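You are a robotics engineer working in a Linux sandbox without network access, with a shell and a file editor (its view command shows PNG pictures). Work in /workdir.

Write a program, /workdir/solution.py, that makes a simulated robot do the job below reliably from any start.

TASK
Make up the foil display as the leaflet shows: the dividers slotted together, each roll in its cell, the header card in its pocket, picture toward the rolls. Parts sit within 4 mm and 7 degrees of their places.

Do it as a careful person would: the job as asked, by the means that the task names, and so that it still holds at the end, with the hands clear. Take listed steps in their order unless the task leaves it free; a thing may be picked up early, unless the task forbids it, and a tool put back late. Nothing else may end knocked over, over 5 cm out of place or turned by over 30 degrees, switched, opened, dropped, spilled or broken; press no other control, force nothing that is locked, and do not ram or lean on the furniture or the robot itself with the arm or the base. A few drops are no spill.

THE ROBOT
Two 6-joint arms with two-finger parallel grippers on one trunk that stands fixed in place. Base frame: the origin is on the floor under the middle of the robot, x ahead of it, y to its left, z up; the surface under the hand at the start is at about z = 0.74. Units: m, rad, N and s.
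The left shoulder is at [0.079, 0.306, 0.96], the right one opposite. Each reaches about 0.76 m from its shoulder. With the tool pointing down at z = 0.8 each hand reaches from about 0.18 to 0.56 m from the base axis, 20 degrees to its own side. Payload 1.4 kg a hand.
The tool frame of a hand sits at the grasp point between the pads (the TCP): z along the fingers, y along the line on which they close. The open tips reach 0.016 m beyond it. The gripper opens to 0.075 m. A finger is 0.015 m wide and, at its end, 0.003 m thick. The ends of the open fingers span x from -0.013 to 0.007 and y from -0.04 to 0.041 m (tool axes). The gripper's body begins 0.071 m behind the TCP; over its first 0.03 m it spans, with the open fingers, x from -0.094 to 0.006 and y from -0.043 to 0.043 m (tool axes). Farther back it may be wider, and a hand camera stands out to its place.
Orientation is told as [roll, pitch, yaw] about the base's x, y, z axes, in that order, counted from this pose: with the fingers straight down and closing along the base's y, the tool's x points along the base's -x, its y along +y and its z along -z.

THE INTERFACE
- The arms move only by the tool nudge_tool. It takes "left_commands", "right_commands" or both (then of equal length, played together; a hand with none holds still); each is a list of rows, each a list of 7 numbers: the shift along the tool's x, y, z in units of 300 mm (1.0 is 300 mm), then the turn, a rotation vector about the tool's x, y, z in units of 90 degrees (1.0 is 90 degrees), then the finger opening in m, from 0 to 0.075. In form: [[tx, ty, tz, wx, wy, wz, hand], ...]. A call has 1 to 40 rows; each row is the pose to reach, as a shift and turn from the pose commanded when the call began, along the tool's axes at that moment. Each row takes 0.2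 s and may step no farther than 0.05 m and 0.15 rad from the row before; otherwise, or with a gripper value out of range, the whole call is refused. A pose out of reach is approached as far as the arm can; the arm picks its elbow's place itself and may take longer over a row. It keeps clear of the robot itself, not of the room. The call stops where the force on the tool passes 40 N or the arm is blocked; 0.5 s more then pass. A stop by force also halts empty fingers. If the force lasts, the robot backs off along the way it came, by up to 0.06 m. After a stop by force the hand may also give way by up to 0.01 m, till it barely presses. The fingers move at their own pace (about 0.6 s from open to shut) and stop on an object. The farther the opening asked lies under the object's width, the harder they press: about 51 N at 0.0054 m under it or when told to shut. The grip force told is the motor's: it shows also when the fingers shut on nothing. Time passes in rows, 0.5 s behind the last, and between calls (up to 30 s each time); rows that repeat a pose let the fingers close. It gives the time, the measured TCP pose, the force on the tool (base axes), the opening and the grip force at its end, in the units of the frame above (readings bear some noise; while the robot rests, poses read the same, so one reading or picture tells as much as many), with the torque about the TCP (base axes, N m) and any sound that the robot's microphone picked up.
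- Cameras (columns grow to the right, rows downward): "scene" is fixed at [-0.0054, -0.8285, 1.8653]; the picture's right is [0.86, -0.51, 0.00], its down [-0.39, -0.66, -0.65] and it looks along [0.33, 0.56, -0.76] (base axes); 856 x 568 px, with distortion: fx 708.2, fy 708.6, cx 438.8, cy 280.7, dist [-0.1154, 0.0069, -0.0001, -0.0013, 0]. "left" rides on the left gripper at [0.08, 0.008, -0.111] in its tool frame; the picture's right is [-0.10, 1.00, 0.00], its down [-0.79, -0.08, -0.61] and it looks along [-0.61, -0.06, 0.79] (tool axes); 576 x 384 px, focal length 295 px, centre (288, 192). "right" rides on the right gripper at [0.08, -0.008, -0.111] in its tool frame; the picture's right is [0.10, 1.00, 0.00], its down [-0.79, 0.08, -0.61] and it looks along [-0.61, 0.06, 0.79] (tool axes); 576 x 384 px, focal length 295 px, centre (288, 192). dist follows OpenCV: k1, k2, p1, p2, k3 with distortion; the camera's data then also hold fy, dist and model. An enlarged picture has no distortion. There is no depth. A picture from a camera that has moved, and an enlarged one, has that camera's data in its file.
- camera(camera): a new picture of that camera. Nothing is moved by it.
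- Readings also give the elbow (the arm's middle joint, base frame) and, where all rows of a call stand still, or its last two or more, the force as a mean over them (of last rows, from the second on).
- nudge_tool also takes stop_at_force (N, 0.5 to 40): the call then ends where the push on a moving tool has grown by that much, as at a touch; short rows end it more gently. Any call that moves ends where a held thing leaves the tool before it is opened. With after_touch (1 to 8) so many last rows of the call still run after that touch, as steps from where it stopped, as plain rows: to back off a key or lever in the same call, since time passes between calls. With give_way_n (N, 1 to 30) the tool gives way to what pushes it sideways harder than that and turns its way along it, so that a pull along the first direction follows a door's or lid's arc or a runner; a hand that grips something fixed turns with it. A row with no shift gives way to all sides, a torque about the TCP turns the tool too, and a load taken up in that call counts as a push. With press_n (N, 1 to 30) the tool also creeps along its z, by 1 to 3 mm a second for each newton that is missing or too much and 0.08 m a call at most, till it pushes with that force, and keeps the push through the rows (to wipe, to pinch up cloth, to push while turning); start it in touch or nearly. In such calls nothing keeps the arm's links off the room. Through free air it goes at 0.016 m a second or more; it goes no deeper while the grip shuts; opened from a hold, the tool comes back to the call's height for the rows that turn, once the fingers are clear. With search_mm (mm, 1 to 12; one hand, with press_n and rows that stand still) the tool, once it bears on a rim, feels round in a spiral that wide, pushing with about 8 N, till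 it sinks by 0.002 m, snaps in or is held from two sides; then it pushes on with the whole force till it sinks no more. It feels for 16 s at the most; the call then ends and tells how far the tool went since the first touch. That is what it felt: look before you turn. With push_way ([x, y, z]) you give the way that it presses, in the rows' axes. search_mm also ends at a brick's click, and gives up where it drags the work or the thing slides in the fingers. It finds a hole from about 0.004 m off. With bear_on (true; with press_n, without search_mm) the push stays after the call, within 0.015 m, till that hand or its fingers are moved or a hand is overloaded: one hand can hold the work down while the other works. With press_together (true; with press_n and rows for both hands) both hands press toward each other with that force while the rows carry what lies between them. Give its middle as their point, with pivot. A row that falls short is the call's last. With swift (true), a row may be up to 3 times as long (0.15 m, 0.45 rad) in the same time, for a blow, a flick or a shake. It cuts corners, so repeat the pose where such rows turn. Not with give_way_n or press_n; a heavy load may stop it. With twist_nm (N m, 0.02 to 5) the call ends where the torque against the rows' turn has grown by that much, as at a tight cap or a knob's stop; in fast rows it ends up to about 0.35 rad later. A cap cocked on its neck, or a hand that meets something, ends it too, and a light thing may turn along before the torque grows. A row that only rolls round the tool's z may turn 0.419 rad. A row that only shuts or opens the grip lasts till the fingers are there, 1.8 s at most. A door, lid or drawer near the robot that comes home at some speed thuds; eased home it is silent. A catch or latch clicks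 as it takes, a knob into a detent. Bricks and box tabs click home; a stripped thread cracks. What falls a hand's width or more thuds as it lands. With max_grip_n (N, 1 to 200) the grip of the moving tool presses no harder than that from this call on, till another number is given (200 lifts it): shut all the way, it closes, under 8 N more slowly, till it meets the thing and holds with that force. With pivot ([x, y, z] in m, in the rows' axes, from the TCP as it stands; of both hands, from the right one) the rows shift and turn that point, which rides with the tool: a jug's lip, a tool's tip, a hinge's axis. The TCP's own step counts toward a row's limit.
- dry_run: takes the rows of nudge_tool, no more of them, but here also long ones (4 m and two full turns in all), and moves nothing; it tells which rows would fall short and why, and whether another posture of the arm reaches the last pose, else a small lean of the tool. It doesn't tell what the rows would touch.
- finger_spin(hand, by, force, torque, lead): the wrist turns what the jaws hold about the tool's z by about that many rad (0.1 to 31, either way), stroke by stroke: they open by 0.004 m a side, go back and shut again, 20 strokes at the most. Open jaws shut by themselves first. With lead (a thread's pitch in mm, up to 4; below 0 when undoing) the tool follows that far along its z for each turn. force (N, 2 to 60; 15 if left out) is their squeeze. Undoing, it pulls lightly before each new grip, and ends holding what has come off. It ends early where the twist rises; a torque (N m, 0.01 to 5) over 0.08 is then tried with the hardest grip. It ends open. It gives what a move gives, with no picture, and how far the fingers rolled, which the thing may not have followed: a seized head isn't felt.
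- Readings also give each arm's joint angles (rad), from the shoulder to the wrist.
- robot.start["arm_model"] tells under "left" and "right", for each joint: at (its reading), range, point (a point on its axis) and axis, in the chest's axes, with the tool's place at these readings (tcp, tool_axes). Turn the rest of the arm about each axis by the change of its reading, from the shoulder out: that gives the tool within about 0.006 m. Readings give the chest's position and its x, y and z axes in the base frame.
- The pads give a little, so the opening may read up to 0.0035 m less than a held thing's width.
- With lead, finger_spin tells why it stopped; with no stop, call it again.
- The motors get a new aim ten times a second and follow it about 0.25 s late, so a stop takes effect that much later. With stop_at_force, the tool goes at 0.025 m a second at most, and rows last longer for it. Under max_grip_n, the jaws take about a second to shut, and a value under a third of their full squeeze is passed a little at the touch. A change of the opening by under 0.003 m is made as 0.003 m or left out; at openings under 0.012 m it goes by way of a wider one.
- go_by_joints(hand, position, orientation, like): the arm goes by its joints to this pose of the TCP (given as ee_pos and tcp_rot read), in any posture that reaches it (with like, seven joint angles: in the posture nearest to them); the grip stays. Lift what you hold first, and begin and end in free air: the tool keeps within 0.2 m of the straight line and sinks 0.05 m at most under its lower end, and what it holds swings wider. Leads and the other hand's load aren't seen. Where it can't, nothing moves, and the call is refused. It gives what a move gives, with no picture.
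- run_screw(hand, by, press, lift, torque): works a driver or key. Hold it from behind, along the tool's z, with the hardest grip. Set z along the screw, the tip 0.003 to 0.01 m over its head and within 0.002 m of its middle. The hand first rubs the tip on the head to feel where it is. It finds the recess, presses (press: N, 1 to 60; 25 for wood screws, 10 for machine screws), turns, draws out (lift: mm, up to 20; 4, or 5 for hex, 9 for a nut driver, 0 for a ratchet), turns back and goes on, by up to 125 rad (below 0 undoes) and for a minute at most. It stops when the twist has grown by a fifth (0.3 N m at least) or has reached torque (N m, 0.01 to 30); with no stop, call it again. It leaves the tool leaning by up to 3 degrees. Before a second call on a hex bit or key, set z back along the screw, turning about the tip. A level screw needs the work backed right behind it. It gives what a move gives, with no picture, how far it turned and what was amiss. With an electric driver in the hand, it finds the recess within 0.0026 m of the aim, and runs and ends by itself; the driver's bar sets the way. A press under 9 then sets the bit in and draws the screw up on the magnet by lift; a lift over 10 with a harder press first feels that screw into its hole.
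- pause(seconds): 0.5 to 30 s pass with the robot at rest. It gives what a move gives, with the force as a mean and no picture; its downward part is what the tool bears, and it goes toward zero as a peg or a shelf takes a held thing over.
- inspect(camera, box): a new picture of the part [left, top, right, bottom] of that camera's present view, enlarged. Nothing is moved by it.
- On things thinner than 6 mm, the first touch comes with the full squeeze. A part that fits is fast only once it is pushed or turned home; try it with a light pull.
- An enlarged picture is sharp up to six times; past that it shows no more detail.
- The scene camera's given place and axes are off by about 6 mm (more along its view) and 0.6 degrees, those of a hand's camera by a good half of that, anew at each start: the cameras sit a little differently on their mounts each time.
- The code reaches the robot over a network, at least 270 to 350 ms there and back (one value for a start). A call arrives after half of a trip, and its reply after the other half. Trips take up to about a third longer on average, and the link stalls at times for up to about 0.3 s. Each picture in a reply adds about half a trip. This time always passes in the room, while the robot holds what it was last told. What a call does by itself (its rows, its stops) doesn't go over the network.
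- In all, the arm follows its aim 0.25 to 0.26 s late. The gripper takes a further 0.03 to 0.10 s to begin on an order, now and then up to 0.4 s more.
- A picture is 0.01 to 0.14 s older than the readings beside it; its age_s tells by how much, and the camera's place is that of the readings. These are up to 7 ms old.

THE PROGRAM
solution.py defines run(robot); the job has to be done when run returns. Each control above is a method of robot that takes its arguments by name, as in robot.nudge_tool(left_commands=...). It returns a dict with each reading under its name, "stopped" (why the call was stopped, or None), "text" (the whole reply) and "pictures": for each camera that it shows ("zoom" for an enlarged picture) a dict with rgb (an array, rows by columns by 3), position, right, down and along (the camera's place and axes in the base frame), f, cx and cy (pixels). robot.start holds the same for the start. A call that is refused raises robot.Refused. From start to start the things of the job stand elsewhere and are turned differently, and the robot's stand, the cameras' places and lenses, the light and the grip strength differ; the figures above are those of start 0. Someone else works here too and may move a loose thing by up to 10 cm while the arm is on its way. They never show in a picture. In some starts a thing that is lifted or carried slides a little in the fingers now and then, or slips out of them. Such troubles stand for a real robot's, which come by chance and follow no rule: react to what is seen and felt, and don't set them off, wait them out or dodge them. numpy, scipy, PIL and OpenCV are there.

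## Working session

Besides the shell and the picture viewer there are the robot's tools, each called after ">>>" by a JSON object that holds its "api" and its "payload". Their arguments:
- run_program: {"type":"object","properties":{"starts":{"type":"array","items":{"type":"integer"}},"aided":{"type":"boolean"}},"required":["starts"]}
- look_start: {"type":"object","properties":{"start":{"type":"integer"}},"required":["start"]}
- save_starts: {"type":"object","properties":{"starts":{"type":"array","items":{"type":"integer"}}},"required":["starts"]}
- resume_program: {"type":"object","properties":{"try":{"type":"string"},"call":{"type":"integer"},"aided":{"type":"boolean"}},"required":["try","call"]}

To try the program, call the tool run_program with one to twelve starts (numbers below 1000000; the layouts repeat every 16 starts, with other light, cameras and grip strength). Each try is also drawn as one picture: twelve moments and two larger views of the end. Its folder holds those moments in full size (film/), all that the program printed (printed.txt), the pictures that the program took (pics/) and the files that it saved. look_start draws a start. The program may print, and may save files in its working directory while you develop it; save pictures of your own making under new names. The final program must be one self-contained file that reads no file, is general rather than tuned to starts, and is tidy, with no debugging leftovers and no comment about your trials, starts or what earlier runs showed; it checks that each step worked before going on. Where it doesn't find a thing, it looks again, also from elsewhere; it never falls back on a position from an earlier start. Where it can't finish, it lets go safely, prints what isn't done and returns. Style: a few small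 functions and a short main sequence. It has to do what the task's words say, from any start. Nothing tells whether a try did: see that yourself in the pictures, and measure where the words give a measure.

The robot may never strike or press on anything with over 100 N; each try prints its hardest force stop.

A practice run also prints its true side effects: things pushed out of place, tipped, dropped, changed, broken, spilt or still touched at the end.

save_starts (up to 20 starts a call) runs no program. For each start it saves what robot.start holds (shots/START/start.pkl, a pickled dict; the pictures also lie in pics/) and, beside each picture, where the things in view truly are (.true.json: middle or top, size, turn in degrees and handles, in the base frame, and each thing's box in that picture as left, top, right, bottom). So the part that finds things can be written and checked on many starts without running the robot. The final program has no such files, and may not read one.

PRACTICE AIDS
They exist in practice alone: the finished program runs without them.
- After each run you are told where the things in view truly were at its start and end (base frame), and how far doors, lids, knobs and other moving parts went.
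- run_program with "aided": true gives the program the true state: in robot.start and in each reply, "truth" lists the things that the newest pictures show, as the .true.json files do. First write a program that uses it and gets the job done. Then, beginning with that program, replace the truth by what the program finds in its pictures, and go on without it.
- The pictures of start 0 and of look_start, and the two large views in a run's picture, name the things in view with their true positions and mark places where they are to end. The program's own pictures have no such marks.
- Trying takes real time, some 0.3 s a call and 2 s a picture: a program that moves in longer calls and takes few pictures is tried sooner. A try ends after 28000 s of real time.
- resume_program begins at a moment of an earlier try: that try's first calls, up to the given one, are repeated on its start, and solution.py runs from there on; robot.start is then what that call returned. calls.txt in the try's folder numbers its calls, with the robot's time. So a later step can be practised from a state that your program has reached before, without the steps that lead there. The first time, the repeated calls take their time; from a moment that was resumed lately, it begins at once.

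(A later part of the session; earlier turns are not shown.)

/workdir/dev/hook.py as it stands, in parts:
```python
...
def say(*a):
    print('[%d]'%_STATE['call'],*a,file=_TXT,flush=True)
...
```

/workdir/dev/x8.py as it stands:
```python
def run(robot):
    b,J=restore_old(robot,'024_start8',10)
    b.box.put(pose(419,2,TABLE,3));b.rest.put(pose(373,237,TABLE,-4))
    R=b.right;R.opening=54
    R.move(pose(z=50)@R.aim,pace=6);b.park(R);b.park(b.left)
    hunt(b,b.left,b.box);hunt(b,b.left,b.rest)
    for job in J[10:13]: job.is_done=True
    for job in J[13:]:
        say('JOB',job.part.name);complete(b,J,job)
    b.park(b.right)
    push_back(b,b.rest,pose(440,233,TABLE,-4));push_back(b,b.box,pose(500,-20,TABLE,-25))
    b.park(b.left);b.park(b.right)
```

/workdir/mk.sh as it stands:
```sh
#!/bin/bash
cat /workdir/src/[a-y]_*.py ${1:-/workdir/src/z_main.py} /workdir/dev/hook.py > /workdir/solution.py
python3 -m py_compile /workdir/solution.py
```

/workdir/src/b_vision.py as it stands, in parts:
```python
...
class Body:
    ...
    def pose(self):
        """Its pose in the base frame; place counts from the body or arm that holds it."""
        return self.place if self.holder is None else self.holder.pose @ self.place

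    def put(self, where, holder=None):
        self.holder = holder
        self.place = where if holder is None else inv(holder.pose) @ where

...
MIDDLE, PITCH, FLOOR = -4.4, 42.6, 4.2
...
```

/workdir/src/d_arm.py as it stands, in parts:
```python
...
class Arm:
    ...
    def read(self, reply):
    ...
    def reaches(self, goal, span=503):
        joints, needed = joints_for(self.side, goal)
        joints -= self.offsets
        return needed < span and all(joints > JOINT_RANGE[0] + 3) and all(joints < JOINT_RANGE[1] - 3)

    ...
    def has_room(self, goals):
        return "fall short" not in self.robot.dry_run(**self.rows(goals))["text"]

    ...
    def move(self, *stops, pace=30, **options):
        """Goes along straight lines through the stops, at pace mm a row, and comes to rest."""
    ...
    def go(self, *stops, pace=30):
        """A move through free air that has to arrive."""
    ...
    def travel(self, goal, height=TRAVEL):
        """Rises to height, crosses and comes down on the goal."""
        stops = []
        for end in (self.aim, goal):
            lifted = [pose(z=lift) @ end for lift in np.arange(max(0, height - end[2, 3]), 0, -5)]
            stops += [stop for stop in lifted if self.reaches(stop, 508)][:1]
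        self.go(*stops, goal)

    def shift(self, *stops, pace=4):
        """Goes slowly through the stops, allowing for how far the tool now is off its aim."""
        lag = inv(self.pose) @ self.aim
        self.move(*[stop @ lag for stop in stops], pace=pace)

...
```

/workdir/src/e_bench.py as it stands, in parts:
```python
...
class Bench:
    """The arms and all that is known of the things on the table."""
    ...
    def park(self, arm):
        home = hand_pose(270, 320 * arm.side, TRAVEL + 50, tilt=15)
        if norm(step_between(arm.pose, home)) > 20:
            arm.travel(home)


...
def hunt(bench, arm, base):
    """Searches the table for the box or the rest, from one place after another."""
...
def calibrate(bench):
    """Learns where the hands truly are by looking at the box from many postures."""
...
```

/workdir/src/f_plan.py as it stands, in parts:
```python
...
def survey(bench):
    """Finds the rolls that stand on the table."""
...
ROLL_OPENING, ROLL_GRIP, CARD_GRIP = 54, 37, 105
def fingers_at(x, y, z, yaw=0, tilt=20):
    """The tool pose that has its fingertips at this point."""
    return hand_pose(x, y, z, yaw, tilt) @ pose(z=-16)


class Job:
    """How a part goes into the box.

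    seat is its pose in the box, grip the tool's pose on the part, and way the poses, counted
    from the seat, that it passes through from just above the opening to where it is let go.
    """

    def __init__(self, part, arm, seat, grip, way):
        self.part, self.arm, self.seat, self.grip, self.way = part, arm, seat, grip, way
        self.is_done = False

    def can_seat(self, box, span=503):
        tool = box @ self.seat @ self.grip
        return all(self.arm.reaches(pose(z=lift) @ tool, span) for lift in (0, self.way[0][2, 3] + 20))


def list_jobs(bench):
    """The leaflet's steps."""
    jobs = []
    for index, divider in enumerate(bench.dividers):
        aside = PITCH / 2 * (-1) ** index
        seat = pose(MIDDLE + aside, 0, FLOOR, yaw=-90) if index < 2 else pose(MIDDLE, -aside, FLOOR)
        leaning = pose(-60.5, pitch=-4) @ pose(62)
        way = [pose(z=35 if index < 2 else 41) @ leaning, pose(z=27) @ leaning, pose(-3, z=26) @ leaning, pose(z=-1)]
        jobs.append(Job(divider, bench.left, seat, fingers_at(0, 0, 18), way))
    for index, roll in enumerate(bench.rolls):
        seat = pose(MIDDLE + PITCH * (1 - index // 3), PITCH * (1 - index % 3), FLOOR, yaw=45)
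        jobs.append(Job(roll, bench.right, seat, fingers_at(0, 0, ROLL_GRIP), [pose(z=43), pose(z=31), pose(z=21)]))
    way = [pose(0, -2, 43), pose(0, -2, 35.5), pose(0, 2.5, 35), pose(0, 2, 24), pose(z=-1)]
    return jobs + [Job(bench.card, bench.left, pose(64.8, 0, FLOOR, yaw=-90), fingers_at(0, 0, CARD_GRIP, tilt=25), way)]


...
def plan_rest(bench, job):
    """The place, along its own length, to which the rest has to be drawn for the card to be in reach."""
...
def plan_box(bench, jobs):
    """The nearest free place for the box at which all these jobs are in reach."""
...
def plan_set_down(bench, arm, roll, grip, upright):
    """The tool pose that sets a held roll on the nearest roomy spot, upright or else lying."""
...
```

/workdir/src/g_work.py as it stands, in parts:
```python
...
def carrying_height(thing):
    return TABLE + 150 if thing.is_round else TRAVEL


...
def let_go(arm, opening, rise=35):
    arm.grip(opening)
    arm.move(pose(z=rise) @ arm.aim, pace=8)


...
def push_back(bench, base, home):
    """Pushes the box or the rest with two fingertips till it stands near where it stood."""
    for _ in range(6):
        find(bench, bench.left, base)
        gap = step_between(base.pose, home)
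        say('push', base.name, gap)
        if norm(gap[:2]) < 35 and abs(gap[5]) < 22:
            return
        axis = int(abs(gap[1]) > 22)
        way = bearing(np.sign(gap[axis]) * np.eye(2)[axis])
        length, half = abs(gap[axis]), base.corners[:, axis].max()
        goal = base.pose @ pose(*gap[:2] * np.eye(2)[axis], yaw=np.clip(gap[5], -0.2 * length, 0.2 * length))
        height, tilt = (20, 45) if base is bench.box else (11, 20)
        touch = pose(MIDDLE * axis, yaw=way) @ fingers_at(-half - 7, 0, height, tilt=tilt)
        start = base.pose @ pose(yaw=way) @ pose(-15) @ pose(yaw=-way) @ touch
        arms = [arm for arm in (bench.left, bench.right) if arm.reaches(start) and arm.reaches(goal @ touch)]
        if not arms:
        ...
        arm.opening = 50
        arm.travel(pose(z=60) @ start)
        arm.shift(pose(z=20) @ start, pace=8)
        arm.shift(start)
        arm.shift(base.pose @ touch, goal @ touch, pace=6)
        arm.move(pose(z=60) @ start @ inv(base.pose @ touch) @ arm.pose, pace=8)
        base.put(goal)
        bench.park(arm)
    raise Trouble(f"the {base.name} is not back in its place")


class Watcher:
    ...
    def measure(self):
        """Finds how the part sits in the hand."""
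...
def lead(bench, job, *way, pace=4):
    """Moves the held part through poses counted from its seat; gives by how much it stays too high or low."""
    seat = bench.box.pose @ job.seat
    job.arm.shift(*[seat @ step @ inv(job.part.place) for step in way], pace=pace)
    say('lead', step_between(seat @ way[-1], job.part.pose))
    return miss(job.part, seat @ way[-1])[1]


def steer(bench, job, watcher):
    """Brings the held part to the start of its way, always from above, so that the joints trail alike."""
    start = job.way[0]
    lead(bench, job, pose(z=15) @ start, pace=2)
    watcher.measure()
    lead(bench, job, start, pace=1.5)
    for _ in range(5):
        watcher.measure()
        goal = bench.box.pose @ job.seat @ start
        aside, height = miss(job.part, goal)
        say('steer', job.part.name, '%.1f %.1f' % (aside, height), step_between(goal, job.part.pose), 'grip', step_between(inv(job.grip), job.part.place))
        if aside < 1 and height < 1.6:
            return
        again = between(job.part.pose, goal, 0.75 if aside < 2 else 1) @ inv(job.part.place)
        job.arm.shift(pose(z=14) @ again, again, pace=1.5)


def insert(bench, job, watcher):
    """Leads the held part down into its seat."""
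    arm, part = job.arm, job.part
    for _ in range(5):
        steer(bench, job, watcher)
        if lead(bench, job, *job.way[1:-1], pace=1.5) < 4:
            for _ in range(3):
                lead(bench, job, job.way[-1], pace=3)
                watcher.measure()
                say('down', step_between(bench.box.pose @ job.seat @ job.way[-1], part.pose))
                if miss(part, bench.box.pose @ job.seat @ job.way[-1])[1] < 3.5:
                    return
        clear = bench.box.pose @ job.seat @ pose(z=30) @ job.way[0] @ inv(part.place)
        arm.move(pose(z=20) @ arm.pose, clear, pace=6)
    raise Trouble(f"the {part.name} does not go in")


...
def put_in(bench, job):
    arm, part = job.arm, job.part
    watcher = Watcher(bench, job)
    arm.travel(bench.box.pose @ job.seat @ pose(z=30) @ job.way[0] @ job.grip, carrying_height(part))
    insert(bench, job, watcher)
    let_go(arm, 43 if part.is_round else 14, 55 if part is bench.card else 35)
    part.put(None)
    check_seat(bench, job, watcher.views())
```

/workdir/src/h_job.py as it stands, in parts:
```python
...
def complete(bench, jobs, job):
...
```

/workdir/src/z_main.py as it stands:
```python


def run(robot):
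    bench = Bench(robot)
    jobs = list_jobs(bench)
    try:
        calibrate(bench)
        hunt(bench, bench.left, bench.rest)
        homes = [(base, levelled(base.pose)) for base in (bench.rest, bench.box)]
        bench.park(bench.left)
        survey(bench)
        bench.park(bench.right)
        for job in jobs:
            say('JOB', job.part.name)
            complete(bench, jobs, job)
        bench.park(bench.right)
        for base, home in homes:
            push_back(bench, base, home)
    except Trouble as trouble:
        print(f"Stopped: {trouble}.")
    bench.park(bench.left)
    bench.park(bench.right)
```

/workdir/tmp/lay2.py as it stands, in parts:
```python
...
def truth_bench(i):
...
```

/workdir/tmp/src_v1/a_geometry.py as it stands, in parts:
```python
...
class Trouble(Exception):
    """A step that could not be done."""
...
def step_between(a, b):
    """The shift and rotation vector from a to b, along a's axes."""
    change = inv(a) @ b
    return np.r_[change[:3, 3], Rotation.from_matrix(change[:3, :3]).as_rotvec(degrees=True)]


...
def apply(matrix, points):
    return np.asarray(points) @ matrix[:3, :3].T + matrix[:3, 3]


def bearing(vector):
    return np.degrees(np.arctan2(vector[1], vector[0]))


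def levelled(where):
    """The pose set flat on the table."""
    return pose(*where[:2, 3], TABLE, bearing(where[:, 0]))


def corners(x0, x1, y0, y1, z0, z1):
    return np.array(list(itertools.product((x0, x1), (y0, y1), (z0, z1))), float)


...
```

```bash
cd /workdir && sed -n '/JOB/,$p' runs/033_start8/log.txt | cut -c1-190 | grep -v 'fit box.*q 0.[789]'
```

```text
[7] JOB header card
[10] fit rest [2] q 0.77 moved [ 4.4  0.3 -3.3  0.3 -0.2 -0.2] 0.1s
[13] grasped header card w 2.4 [ 0.3 -0.9  0.9  0.5 -0.1  0.3]
[20] lead [-3.9 -5.5 -6.3 -0.9  0.8 -0. ]
[23] fit header card [3, 4] q 0.96 moved [-2.7 -0.3  1.8  0.1 -0.1  0.4] 0.1s
[24] lead [ 0.3 -1.8 -0.1 -0.1  0.4 -0.2]
[27] fit header card [5, 6] q 0.93 moved [ 1.6  0.7 -0.4  0.1 -0.  -0.2] 0.1s
[27] steer header card 2.1 0.7 [-1.3 -1.5 -0.4 -0.3  0.3 -0.1] grip [ 1.9  0.1 -0.7 -0.1 -0.1 -0.3]
[31] fit header card [7, 8] q 0.96 moved [-0.5  0.6  0.1 -0.2  0.2  0. ] 0.1s
[31] steer header card 1.6 0.7 [-0.3  1.5  0.5  0.3  0.2  0.1] grip [ 2.   1.2 -0.7  0.1  0.  -0.2]
[35] fit header card [9, 10] q 0.95 moved [ 0.3 -0.3 -0.2 -0.   0.   0.1] 0.1s
[35] steer header card 1.4 0.2 [-0.6  1.2  0.   0.3  0.2  0. ] grip [ 1.6  1.  -0.7  0.1  0.  -0.3]
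[39] fit header card [11, 12] q 0.96 moved [ 0.1  0.5  0.1 -0.1  0.1 -0.1] 0.1s
[39] steer header card 1.8 1.6 [-1.3  1.  -1.3  0.2  0.2  0.2] grip [ 1.5  1.5 -0.8  0.1  0.1 -0.1]
[43] fit header card [13, 14] q 0.96 moved [-0.   0.  -0.6  0.1 -0.3  0.1] 0.1s
[43] steer header card 1.0 1.4 [-0.5  0.7  1.2  0.2 -0.2  0.2] grip [ 1.8  1.4 -0.2  0.1 -0.2 -0.2]
[45] lead [ 3.7 -3.5  5.3 -0.4 -0.9  0.2]
[47] lead [ 0.1 -1.3  0.2 -0.2  0.3 -0.2]
[50] fit header card [15, 16] q 0.97 moved [-0.  -0.5 -0.5 -0.  -0.  -0.1] 0.1s
[51] lead [-0.9 -4.8 -1.6 -0.8  0.4 -0.1]
[54] fit header card [17, 18] q 0.95 moved [ 1.5  0.8  0.9  0.3 -0.4  0.1] 0.1s
[54] steer header card 5.0 3.1 [-0.9 -4.5 -3.1 -1.  -0.1 -0.4] grip [ 1.7  1.2 -1.2 -0.1 -0.7 -0.3]
[58] fit header card [19, 20] q 0.95 moved [ 0.4 -0.1  0.5 -0.   0.  -0. ] 0.1s
[58] steer header card 1.7 2.9 [-1.4  0.8 -2.8  0.2 -0.1 -0.2] grip [ 1.4  1.2 -1.8 -0.1 -0.6 -0.3]
[62] fit header card [21, 22] q 0.95 moved [-0.5 -0.1 -0.6 -0.2 -0.1  0.1] 0.1s
[62] steer header card 2.4 2.3 [-1.3  1.8  2.2  0.5 -0.1 -0.2] grip [ 1.9  1.5 -1.1  0.1 -0.7 -0.3]
[66] fit header card [23, 24] q 0.96 moved [ 0.  -0.2  0.4  0.1  0.1  0. ] 0.1s
[66] steer header card 1.9 2.9 [-1.9 -0.  -2.5 -0.2  0.4 -0. ] grip [ 1.7  1.1 -1.5  0.  -0.6 -0.3]
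[70] fit header card [25, 26] q 0.97 moved [ 0.1 -0.1 -0.2  0.1 -0.1  0. ] 0.1s
[70] steer header card 0.7 0.9 [-0.7  0.3  0.7 -0.1  0.2 -0. ] grip [ 1.7  0.9 -1.4 -0.  -0.7 -0.4]
[71] lead [ 4.1 -3.8  5.4 -0.2 -0.7 -0.2]
[73] lead [ 1.8  0.1  4.2  0.1 -0.4 -0.1]
[76] fit header card [27, 28] q 0.96 moved [ 0.4  0.  -1.5 -0.3 -0.1 -0.2] 0.1s
[77] lead [-2.3 -4.2 -2.7 -0.8  0.4  0.3]
[80] fit box [30] q 0.68 moved [ 4.9 -0.4 -0.2 -0.3  0.1 -0.1] 1.1s
[80] fit header card [29, 30] q 0.96 moved [-3.2 -1.1 -0.8  0.1  0.4  0.3] 0.1s
[80] steer header card 5.3 1.6 [-0.6 -5.2 -0.7 -0.7  0.8 -0.1] grip [ 2.6  0.3  1.9  0.2 -0.3 -0.4]
[84] fit header card [31, 32] q 0.95 moved [ 0.1 -0.3  0.1 -0.1  0.2 -0.3] 0.1s
[84] steer header card 3.9 1.8 [-1.2 -3.7 -0.7 -0.4  1.   0. ] grip [ 2.1 -0.   1.7  0.2 -0.1 -0.1]
[88] fit header card [33, 34] q 0.95 moved [ 1.2  0.4  1.3 -0.1  0.   0.1] 0.1s
[88] steer header card 3.8 8.6 [-3.5  1.5 -8.   0.2  0.6  0.1] grip [ 1.4  0.7 -0.   0.4 -0.1 -0.1]
[92] fit header card [35, 36] q 0.97 moved [-0.2 -0.  -0.4  0.   0.1  0. ] 0.1s
[92] steer header card 3.0 3.0 [-1.   2.8  2.8  0.4  0.2  0.1] grip [ 1.2  0.7  0.4  0.3  0.1 -0.1]
[96] fit header card [37, 38] q 0.96 moved [-0.1 -0.1  0.5  0.3 -0.2  0.2] 0.1s
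[96] steer header card 1.3 2.3 [-0.3 -1.  -2.2 -0.2 -0.1 -0.3] grip [ 2.   0.1  0.   0.1 -0.2 -0.4]
[98] lead [ 2.  -2.3  2.4 -0.2 -0.2 -0.2]
[99] lead [ 2.9 -0.7  1.  -0.2 -0.5 -0.3]
[102] fit header card [39, 40] q 0.96 moved [-1.7  0.6 -1.4 -0.   0.8 -0. ] 0.1s
[102] down [ 2.2 -0.1  2.9 -0.2  0.2 -0.2]
[107] fit box [42] q 0.66 moved [ 4.9 -1.4 -0.2 -0.3  0.1 -0.2] 1.1s
[107] fit header card [41, 42] q 0.87 moved [ 1.8 -0.4  0.5  1.1  0.3 -0.2] 0.1s
[107] seat header card 0.87 [ 1.8 -0.4  0.5  1.1  0.3 -0.2]
[110] fit rest [43] q 1.00 moved [-0.4  0.1 -1.8  0.4 -1.   0.6] 0.1s
[110] push rest [ 79.6 -13.5   0.    0.    0.   -1.6]
[111] TEXT None ["left hand out of reach, approached as far as the arm can: row 3 (row 3: the arm would meet the robot's body; short by 0.012 m and 0.0 rad)"]
[111]   mv l 10 to [223.7 255.7 826. ] miss [ 0.2 -1.7 97.9] dj [  0.1  -9.1 -19.3  28.7  -0.8  -0.8] span 153 F [1.2 1.3 0.3] w 51.1 j [ 18.3 -23.1 158.7  20.6  93.5  10.3]
[112] TEXT None ["left hand out of reach, approached as far as the arm can: row 1 (row 1: the arm would meet the robot's body; short by 0.024 m and 0.0 rad)"]
[112]   mv l 8 to [223.7 255.7 826. ] miss [ 1.1 -1.9 97.8] dj [  0.2  -9.1 -19.3  28.4  -0.6  -0.7] span 153 F [-0.8  1.9  0. ] w 51.1 j [ 18.3 -23.1 158.7  20.6  93.5  10.3]
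[113] TEXT None ["left hand out of reach, approached as far as the arm can: row 1 (row 1: the arm would meet the robot's body; short by 0.025 m and 0.0 rad)"]
[113]   mv l 8 to [223.7 255.7 826. ] miss [ 1.2 -2.  97.8] dj [  0.2  -9.  -19.3  28.4  -0.6  -0.7] span 153 F [-0.9 -0.2  0.6] w 51.1 j [ 18.3 -23.1 158.7  20.6  93.5  10.3]
[113] Traceback (most recent call last):
  File "solution.py", line 1374, in run
    try: _run(_Robot(robot))
         ~~~~^^^^^^^^^^^^^^^
  File "solution.py", line 1325, in run
    push_back(b,b.rest,pose(440,233,TABLE,-4));push_back(b,b.box,pose(500,-20,TABLE,-25))
    ~~~~~~~~~^^^^^^^^^^^^^^^^^^^^^^^^^^^^^^^^^
  File "solution.py", line 1094, in push_back
    arm.travel(pose(z=60) @ start)
    ~~~~~~~~~~^^^^^^^^^^^^^^^^^^^^
  File "solution.py", line 619, in travel
    self.go(*stops, goal)
    ~~~~~~~^^^^^^^^^^^^^^
  File "solution.py", line 611, in go
    raise Trouble(f"the {self.name} hand is held up")
<run_path>.Trouble: the left hand is held up
```

View /workdir/runs/033_start8/film.png

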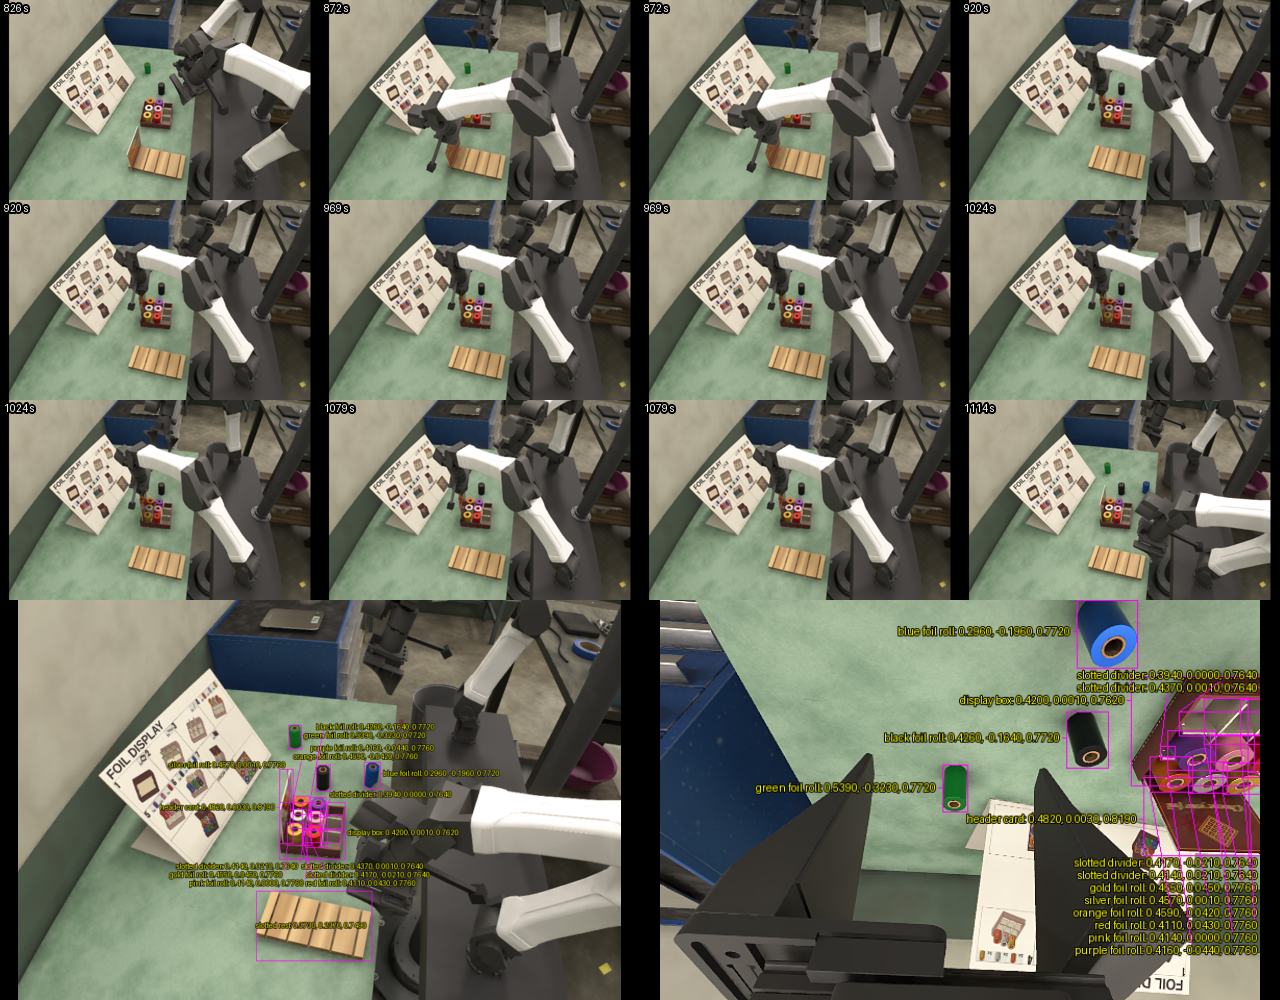

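```bash
cd /workdir && cat tmp/p1.py; cd tmp; timeout 550 python3 p1.py 2>&1 | cut -c1-200
```

```text
from lay2 import *
ims=[]
for i in range(16):
    b=truth_bench(i);J=list_jobs(b);t=time.time()
    r0=b.rest.pose;b0=b.box.pose
    r=plan_rest(b,J[-1]);b.rest.put(r)
    try: w=plan_box(b,[j for j in J if j.arm is b.left])
    except Trouble: w=b0;print('fail')
    g=fingers_at(-48,64.6,16,0,25)
    print(i,'pull %.0f'%norm((r-r0)[:2,3]),'tilt %.0f'%np.degrees(np.arcsin(J[-1].grip[0,2])),'box',w[:2,3],'%.0f'%bearing(w[:,0]),'back',step_between(w,b0)[[0,1,5]],'%.1fs'%(time.time()-t),
      'pinch',can_take(b.left,b.box,b0,g),can_take(b.left,b.box,w,g),'div',[''.join('+' if can_take(b.left,d,d.pose@pose(yaw=f),J[0].grip) else '-' for f in(0,180)) for d in b.dividers],end=' ')
    b.box.put(w);out=[]
    for d,j in zip(b.dividers,J): d.holder,d.place=b.box,j.seat
    for j in J[4:13]:
        if j.part.place is None: out.append('?');continue
        try:
            plan_roll(b,j);out.append('%.0f/%.0f'%(np.degrees(np.arcsin(j.grip[0,2])),room_for(b,j.part.pose@j.grip,j.part)))
        except Trouble: out.append('X')
        j.part.holder,j.part.place=b.box,j.seat
    print(' '.join(out))
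0 pull 90 tilt 25 box [417. -28.] 24 back [ 29.4 -56.9 -10. ] 0.2s pinch True True div ['++', '++', '++', '++'] Traceback (most recent call last):
  File "/workdir/tmp/p1.py", line 17, in <module>
    plan_roll(b,j);out.append('%.0f/%.0f'%(np.degrees(np.arcsin(j.grip[0,2])),room_for(b,j.part.pose@j.grip,j.part)))
                                                                              ~~~~~~~~^^^^^^^^^^^^^^^^^^^^^^^^^^^^^
TypeError: room_for() takes 2 positional arguments but 3 were given
```

```bash
cd /workdir && cat > tmp/p2.py <<'EOF'
from lay2 import *
out=[]
for i in range(16):
    b=truth_bench(i);J=list_jobs(b)
    r0=b.rest.pose;b0=b.box.pose
    r=plan_rest(b,J[-1]);b.rest.put(r)
    w=plan_box(b,[j for j in J if j.arm is b.left])
    out.append((r0,r,b0,w))
    print(i,'rest',r[:2,3].round(),'%.0f'%bearing(r[:,0]),'pull %.0f'%norm((r-r0)[:2,3]),'near end',apply(r,[-110,0,0])[:2].round(),'box',w[:2,3].round(),'%.0f'%bearing(w[:,0]),'back',step_between(w,b0)[[0,1,5]].round())
pickle.dump(out,open('homes.pkl','wb'))
EOF
cd tmp; timeout 550 python3 p2.py 2>&1 | cut -c1-200
```

```text
0 rest [436. 236.] -4 pull 90 near end [326. 244.] box [417. -28.] 24 back [ 29. -57. -10.]
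1 rest [500. 237.] 36 pull 10 near end [411. 172.] box [436.  19.] 16 back [ 73. -73. -40.]
2 rest [425. 211.] -8 pull 130 near end [316. 227.] box [412.  20.] 4 back [ 77. -45. -40.]
3 rest [465. 204.] 20 pull 80 near end [362. 166.] box [473.  45.] 32 back [ 12. -19.  -5.]
4 rest [445. 238.] 6 pull 50 near end [335. 226.] box [420.  53.] -1 back [ 81. -29. -25.]
5 rest [483. 224.] 26 pull 40 near end [384. 176.] box [472.  51.] 31 back [ 51. -31. -20.]
6 rest [431. 287.] -3 pull 50 near end [321. 293.] box [396.  50.] -14 back [ 46. -19. -20.]
7 rest [470. 299.] 26 pull 50 near end [371. 251.] box [429.  57.] 4 back [ 39. -23. -20.]
8 rest [371. 238.] -3 pull 0 near end [261. 244.] box [411.  11.] 6 back [ 38. -24. -20.]
9 rest [394. 263.] -26 pull 0 near end [295. 311.] box [377.  15.] -15 back [ 78. -21. -20.]
10 rest [477. 186.] 22 pull 50 near end [375. 145.] box [438.  -6.] 24 back [ 58. -91. -45.]
11 rest [465. 306.] 27 pull 30 near end [367. 256.] box [450.  69.] 13 back [ 58. -13. -25.]
12 rest [448. 306.] 14 pull 80 near end [341. 279.] box [434.  25.] 15 back [ 33. -30. -15.]
13 rest [446. 204.] 4 pull 90 near end [336. 196.] box [423.  30.] 6 back [ 85. -49. -35.]
14 rest [444. 270.] -29 pull 60 near end [348. 324.] box [408. 112.] -17 back [192. -46. -10.]
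15 rest [413. 249.] -19 pull 70 near end [309. 285.] box [404. -34.] 15 back [ 26. -59. -35.]
```

```bash
cd /workdir && python3 - <<'EOF'
s=open('src/f_plan.py').read()
s=s.replace('''    way = [pose(0, -2, 43), pose(0, -2, 35.5), pose(0, 2.5, 35), pose(0, 2, 24), pose(z=-1)]
''','''    leaning = pose(58.5, pitch=4) @ pose(-61.5)
    way = [pose(*place) @ leaning for place in ((0, -1.5, 43), (0, -1.5, 35), (4, 3.5, 34), (4.5, 3, 23))] + [pose(z=-1)]
''')
s=s.replace('''    from the seat, that it passes through from just above the opening to where it is let go.
    """

    def __init__(self, part, arm, seat, grip, way):
        self.part, self.arm, self.seat, self.grip, self.way = part, arm, seat, grip, way
''','''    from the seat, that it passes through from just above the opening to where it is let go.
    play is how far aside of the first of these it may start.
    """

    def __init__(self, part, arm, seat, grip, way, play):
        self.part, self.arm, self.seat, self.grip, self.way, self.play = part, arm, seat, grip, way, play
''')
s=s.replace("fingers_at(0, 0, 18), way))","fingers_at(0, 0, 18), way, 1))")
s=s.replace("[pose(z=43), pose(z=31), pose(z=21)]))","[pose(z=43), pose(z=31), pose(z=21)], 1.4))")
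s=s.replace("fingers_at(0, 0, CARD_GRIP, tilt=25), way)]","fingers_at(0, 0, CARD_GRIP, tilt=25), way, 1.7)]")
s+='''

def plan_push(bench, base, gap):
    """The arm, the tool's pose on the base and the base's goal for one stroke that narrows the gap."""
    axis = int(abs(gap[1]) > 22)
    way, length = bearing(np.sign(gap[axis]) * np.eye(2)[axis]), abs(gap[axis])
    goal = base.pose @ pose(*gap[:2] * np.eye(2)[axis], yaw=np.clip(gap[5], -0.2 * length, 0.2 * length))
    height, tilts = (20, (45, 35, 25)) if base is bench.box else (11, (20, 10, 0))
    for tilt, arm in itertools.product(tilts, (bench.left, bench.right)):
        start, touch = (pose(MIDDLE * axis, yaw=way) @ fingers_at(-base.corners[:, axis].max() - off, 0, height, tilt=tilt)
                        for off in (22, 7))
        stops = [pose(z=60) @ base.pose @ start, base.pose @ start, base.pose @ touch, goal @ touch]
        if all(arm.reaches(stop) for stop in stops) and arm.has_room(stops):
            return arm, stops, goal
    raise Trouble(f"the {base.name} cannot be pushed back")
'''
open('src/f_plan.py','w').write(s)
s=open('src/g_work.py').read()
a=s.index("        axis = int(abs(gap[1]) > 22)");b=s.index('''    raise Trouble(f"the {base.name} is not back''')
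s=s[:a]+'''        bench.park(bench.left)
        arm, (over, start, touch, end), goal = plan_push(bench, base, gap)
        arm.opening = 50
        arm.travel(over)
        arm.shift(pose(z=20) @ start, pace=8)
        arm.shift(start)
        arm.shift(touch, end, pace=6)
        arm.move(over @ inv(touch) @ arm.pose, pace=8)
        base.put(goal)
        bench.park(arm)
'''+s[b:]
s=s.replace("if aside < 1 and height < 1.6:","if aside < job.play and height < 1.6 * job.play:")
s+='''

def set_down(bench, job):
    """Leaves a part that did not go in on a free spot of the table."""
    arm, part = job.arm, job.part
    goal = plan_set_down(bench, arm, part, inv(part.place), 20)
    arm.travel(pose(z=40) @ goal)
    arm.shift(goal, pace=3)
    let_go(arm, 75, 70)
    part.put(None)
'''
open('src/g_work.py','w').write(s)
open('src/z_main.py','w').write('''

def attempt(step, *arguments):
    """Does a step of the clearing up, and says so if it fails."""
    try:
        step(*arguments)
    except (Trouble, arguments[0].robot.Refused) as trouble:
        print(f"Not done: {trouble}.")


def run(robot):
    bench = Bench(robot)
    jobs, homes = list_jobs(bench), []
    try:
        calibrate(bench)
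        hunt(bench, bench.left, bench.rest)
        homes = [(base, levelled(base.pose)) for base in (bench.rest, bench.box)]
        bench.park(bench.left)
        survey(bench)
        bench.park(bench.right)
        for job in jobs:
            say('JOB', job.part.name)
            complete(bench, jobs, job)
    except (Trouble, robot.Refused) as trouble:
        print(f"Stopped: {trouble}.")
    for job in jobs:
        if job.part.holder is job.arm:
            attempt(set_down, bench, job)
    attempt(Bench.park, bench, bench.right)
    for base, home in homes:
        attempt(push_back, bench, base, home)
    attempt(Bench.park, bench, bench.left)
    missing = [job.part.name for job in jobs if not job.is_done]
    print(f"Not put in: {', '.join(missing)}." if missing else "The display is made up.")
''')
EOF
sed -i 's/push_back(b,b.rest,pose(440,233,TABLE,-4));push_back(b,b.box,pose(500,-20,TABLE,-25))/attempt(push_back,b,b.rest,pose(440,233,TABLE,-4));attempt(push_back,b,b.box,pose(500,-20,TABLE,-25))/' dev/x8.py
cat >> dev/x8.py <<'EOF'
def attempt(step, *arguments):
    try: step(*arguments)
    except Trouble as trouble: print(trouble)
EOF
./mk.sh dev/x8.py
```

```text
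(no output)
```

>>> {"api": "resume_program", "payload": {"try": "024_start8", "call": 408, "aided": true}}

```text
start 8: the program ran to its end; ended at 1074 s after 100 calls; force stops 0; side effects: none; picture: runs/034_start8/film.png
truly, at the start (base frame, m): display box middle [0.451, -0.009, 0.762], turned -104.0 degrees; slotted divider middle [0.281, 0.243, 0.766], turned -93.0 degrees; slotted divider middle [0.326, 0.24, 0.766], turned -93.0 degrees; slotted divider middle [0.371, 0.238, 0.766], turned -93.0 degrees; slotted divider middle [0.416, 0.235, 0.766], turned -93.0 degrees; header card middle [0.458, 0.232, 0.821], turned -93.0 degrees; gold foil roll middle [0.461, -0.341, 0.772], turned -80.0 degrees; silver foil roll middle [0.371, -0.135, 0.772], turned -93.0 degrees; orange foil roll middle [0.541, -0.222, 0.772], turned -111.0 degrees; red foil roll middle [0.34, -0.306, 0.772], turned -107.0 degrees; pink foil roll middle [0.548, -0.145, 0.772], turned -95.0 degrees; purple foil roll middle [0.473, -0.278, 0.772], turned -90.0 degrees; blue foil roll middle [0.296, -0.196, 0.772], turned -102.0 degrees; green foil roll middle [0.539, -0.323, 0.772], turned -118.0 degrees; black foil roll middle [0.426, -0.164, 0.772], turned -85.0 degrees; slotted rest middle [0.371, 0.238, 0.749], turned -93.0 degrees
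truly, at the end (base frame, m): display box middle [0.501, -0.031, 0.762], turned -105.0 degrees; slotted divider middle [0.517, -0.035, 0.764], turned -106.0 degrees; slotted divider middle [0.476, -0.023, 0.764], turned -106.0 degrees; slotted divider middle [0.491, -0.049, 0.764], turned -15.0 degrees; slotted divider middle [0.503, -0.008, 0.764], turned -16.0 degrees; header card middle [0.563, -0.047, 0.819], turned -105.0 degrees; gold foil roll middle [0.55, -0.001, 0.776], turned -87.0 degrees; silver foil roll middle [0.538, -0.041, 0.776], turned -85.0 degrees; orange foil roll middle [0.525, -0.083, 0.776], turned -98.0 degrees; red foil roll middle [0.507, 0.013, 0.776], turned -77.0 degrees; pink foil roll middle [0.495, -0.03, 0.776], turned -85.0 degrees; purple foil roll middle [0.483, -0.071, 0.776], turned -63.0 degrees; blue foil roll middle [0.296, -0.196, 0.772], turned -102.0 degrees; green foil roll middle [0.539, -0.323, 0.772], turned -118.0 degrees; black foil roll middle [0.426, -0.164, 0.772], turned -85.0 degrees; slotted rest middle [0.447, 0.233, 0.749], turned -94.0 degrees
```

```bash
cd /workdir && sed -n '/JOB/,$p' runs/034_start8/log.txt | cut -c1-190 | grep -v 'fit .*q 0.[789]'
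```

```text
[7] JOB header card
[13] grasped header card w 2.4 [-0.8 -0.7  0.5  0.2 -0.3 -0. ]
[20] lead [ 3.5 -4.9  5.5 -0.4 -0.8 -0.3]
[24]   mv l 16 to [480.8  23.2 901.7] miss [-6.5 -6.7 20.8] dj [-0.  -1.2 -2.3  2.7 -2.8 -0.2] span 493 F [-3.   5.5 25.6] w 2.4 j [ 34.   50.8  47.9  64.2  73.5 -53.6]
[24] lead [ 0.6 -7.4 13.5 -1.1 -1.2  0.1]
[27] steer header card 7.0 22.9 [ 1.4 -6.5 19.9 -1.4 -2.7 -0.3] grip [-0.2 -1.1  6.8 -0.8 -1.9 -0.6]
[31] fit header card [7, 8] q 0.61 moved [ 0.3 -1.2  0.1 -1.  -3.9  1.6] 0.2s
[31] steer header card 4.0 18.1 [  3.7   0.3 -13.5   0.2  -4.2   1.4] grip [13.5 -4.4  5.7 -0.5 -8.3  0.1]
[35] steer header card 3.3 1.9 [-2.9  0.8  0.1  1.1 -1.6  0.7] grip [  8.1 -11.5   5.7  -0.7  -9.3   0.5]
[39] steer header card 5.3 9.5 [-3.7  1.1 -8.8  1.7 -0.6  2.5] grip [  8.3 -10.4   0.3  -0.6  -9.6   3. ]
[40]   mv l 27 to [484.6   9.3 901.5] miss [-0.7 -0.6 -2.2] dj [ 0.2 -2.7  4.7 -5.7 -0.1  0. ] span 532 F [ 1.8 -0.9  3.3] w 2.4
[43] steer header card 3.5 11.6 [  1.4  -2.1 -10.7   2.5  -0.8  -1.1] grip [  9.9 -10.2   0.3   0.8  -9.3   2. ]
[44]   mv l 29 to [479.8  17.3 906.9] miss [ 3.2 -5.3 -3.6] dj [ 0.4 -3.   5.4 -8.1  0.6 -0.4] span 535 F [-2.4  1.2 -0.5] w 2.4
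[45]   mv l 20 to [478.1  19.2 887.3] miss [ 3.  -5.   5.8] dj [ 0.2 -4.1  5.4 -7.7  0.1 -0.1] span 535 F [ 0.4  0.5 14.6] w 2.4 j [ 36.   71.1  13.2  90.4  77.9 -54.8]
[45] lead [ -9.6 -14.    2.8   0.1  -0.8   0.4]
[46]   mv l 13 to [475.3  27.9 849.3] miss [ 12.7 -10.6  11.4] dj [ 0.4  2.1 -6.9  1.1  0.9  0.3] span 510 F [-2.5  0.1  8.1] w 2.4 j [ 34.6  65.6  31.5  76.1  75.2 -56.6]
[46] lead [-9.2 -8.  -0.3 -1.7  2.5  0. ]
[49] down [ 0.2 -1.4 -2.1 -1.7 -0.2  0.3]
[51] TEXT None ['left hand out of reach, approached as far as the arm can: row 5 (row 5: joint 4 at its end (1 is at the shoulder); short by 0.008 m and 0.0 rad)']
[51]   mv l 8 to [475.3  27.9 904.3] miss [ 14.4 -14.4 -23.8] dj [ 0.3  1.6  1.4 -8.4 -0.   0.3] span 527 F [-0.3 -0.3 -1. ] w 14.3 j [ 34.6  68.7  13.2  91.3  75.2 -56.6]
[54] fit box [18] q 0.68 moved [ 3.3 -1.6  1.3 -0.   0.3 -0.3] 1.0s
[54] seat header card 0.94 [-0.7 -0.1  0.3 -1.3 -0.2 -0.1]
[56]   mv l 18 to [227.4 265.3 977.9] miss [-5.5  5.4 29.7] dj [-0.   3.4 -8.9  9.2  1.1 -1.6] span 281 F [1.3 0.4 0.8] w 74.9 j [ 13.8 -32.2 127.2  60.7  89.6  -0.5]
[58] push rest [ 79.4 -11.4   0.    0.    0.   -1.5]
[66]   mv l 18 to [328.1 249.2 766.8] miss [-19.    3.    2.1] dj [-0.4 -0.4  1.   3.1 -0.3  0.9] span 297 F [-5.1  0.7  3.7] w 51.1 j [ 11.7  27.4 123.1  24.3  88.7   2.4]
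[70] push rest [  5.3 -14.2   0.    0.    0.   -0.8]
[72] fit box [21] q 0.67 moved [-11.1   8.3   1.7   0.5   0.3   6.1] 1.4s
[72] push box [ 87.  -54.1   0.    0.    0.  -35.4]
[78]   mv l 14 to [411.7  41.9 774.2] miss [ 0.8 11.8 -4.6] dj [-0.6 -0.3  1.1 -0.2  2.1  1.1] span 342 F [-2.2  2.5  1.1] w 51.1 j [ 27.6  37.8 110.2   4.3  48.2 -60.5]
[82] push box [ 89.1   8.3   0.    0.    0.  -26.3]
[97] push box [  1.7  -0.2   0.    0.    0.  -10.8]
```

```bash
cd /workdir && python3 - <<'EOF'
s=open('src/f_plan.py').read()
s=s.replace('''    leaning = pose(58.5, pitch=4) @ pose(-61.5)
    way = [pose(*place) @ leaning for place in ((0, -1.5, 43), (0, -1.5, 35), (4, 3.5, 34), (4.5, 3, 23))] + [pose(z=-1)]
''','''    leaning = pose(58.5, pitch=3) @ pose(-61.5)
    way = [pose(*place) @ leaning for place in ((0, -1.5, 42.5), (0, -1.5, 35), (4, 3.5, 34), (4.5, 3, 23))]
''')
s=s.replace('''    return jobs + [Job(bench.card, bench.left, pose(64.8, 0, FLOOR, yaw=-90), fingers_at(0, 0, CARD_GRIP, tilt=25), way, 1.7)]
''','''    card = Job(bench.card, bench.left, pose(64.8, 0, FLOOR, yaw=-90), fingers_at(0, 0, CARD_GRIP, tilt=25),
               way + [pose(z=-1)], 1.7)
    card.entry = pose(0, 12, 8) @ way[0]
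    return jobs + [card]
''')
s=s.replace('''    play is how far aside of the first of these it may start.
''','''    play is how far aside of the first of these it may start, and entry where it is first looked at.
''')
s=s.replace('''        self.is_done = False

    def can_seat''','''        self.entry, self.is_done = pose(z=15) @ way[0], False

    def can_seat''')
open('src/f_plan.py','w').write(s)
s=open('src/g_work.py').read()
s=s.replace('''    lead(bench, job, pose(z=15) @ start, pace=2)
    watcher.measure()
    lead(bench, job, start, pace=1.5)
''','''    lead(bench, job, job.entry, pace=2)
    watcher.measure()
    lead(bench, job, pose(z=12) @ start, start, pace=1.5)
''')
s=s.replace("clear = bench.box.pose @ job.seat @ pose(z=30) @ job.way[0] @ inv(part.place)","clear = bench.box.pose @ job.seat @ pose(z=15) @ job.entry @ inv(part.place)")
s=s.replace("arm.travel(bench.box.pose @ job.seat @ pose(z=30) @ job.way[0] @ job.grip, carrying_height(part))","arm.travel(bench.box.pose @ job.seat @ pose(z=15) @ job.entry @ job.grip, carrying_height(part))")
open('src/g_work.py','w').write(s)
EOF
./mk.sh
```

```text
(no output)
```

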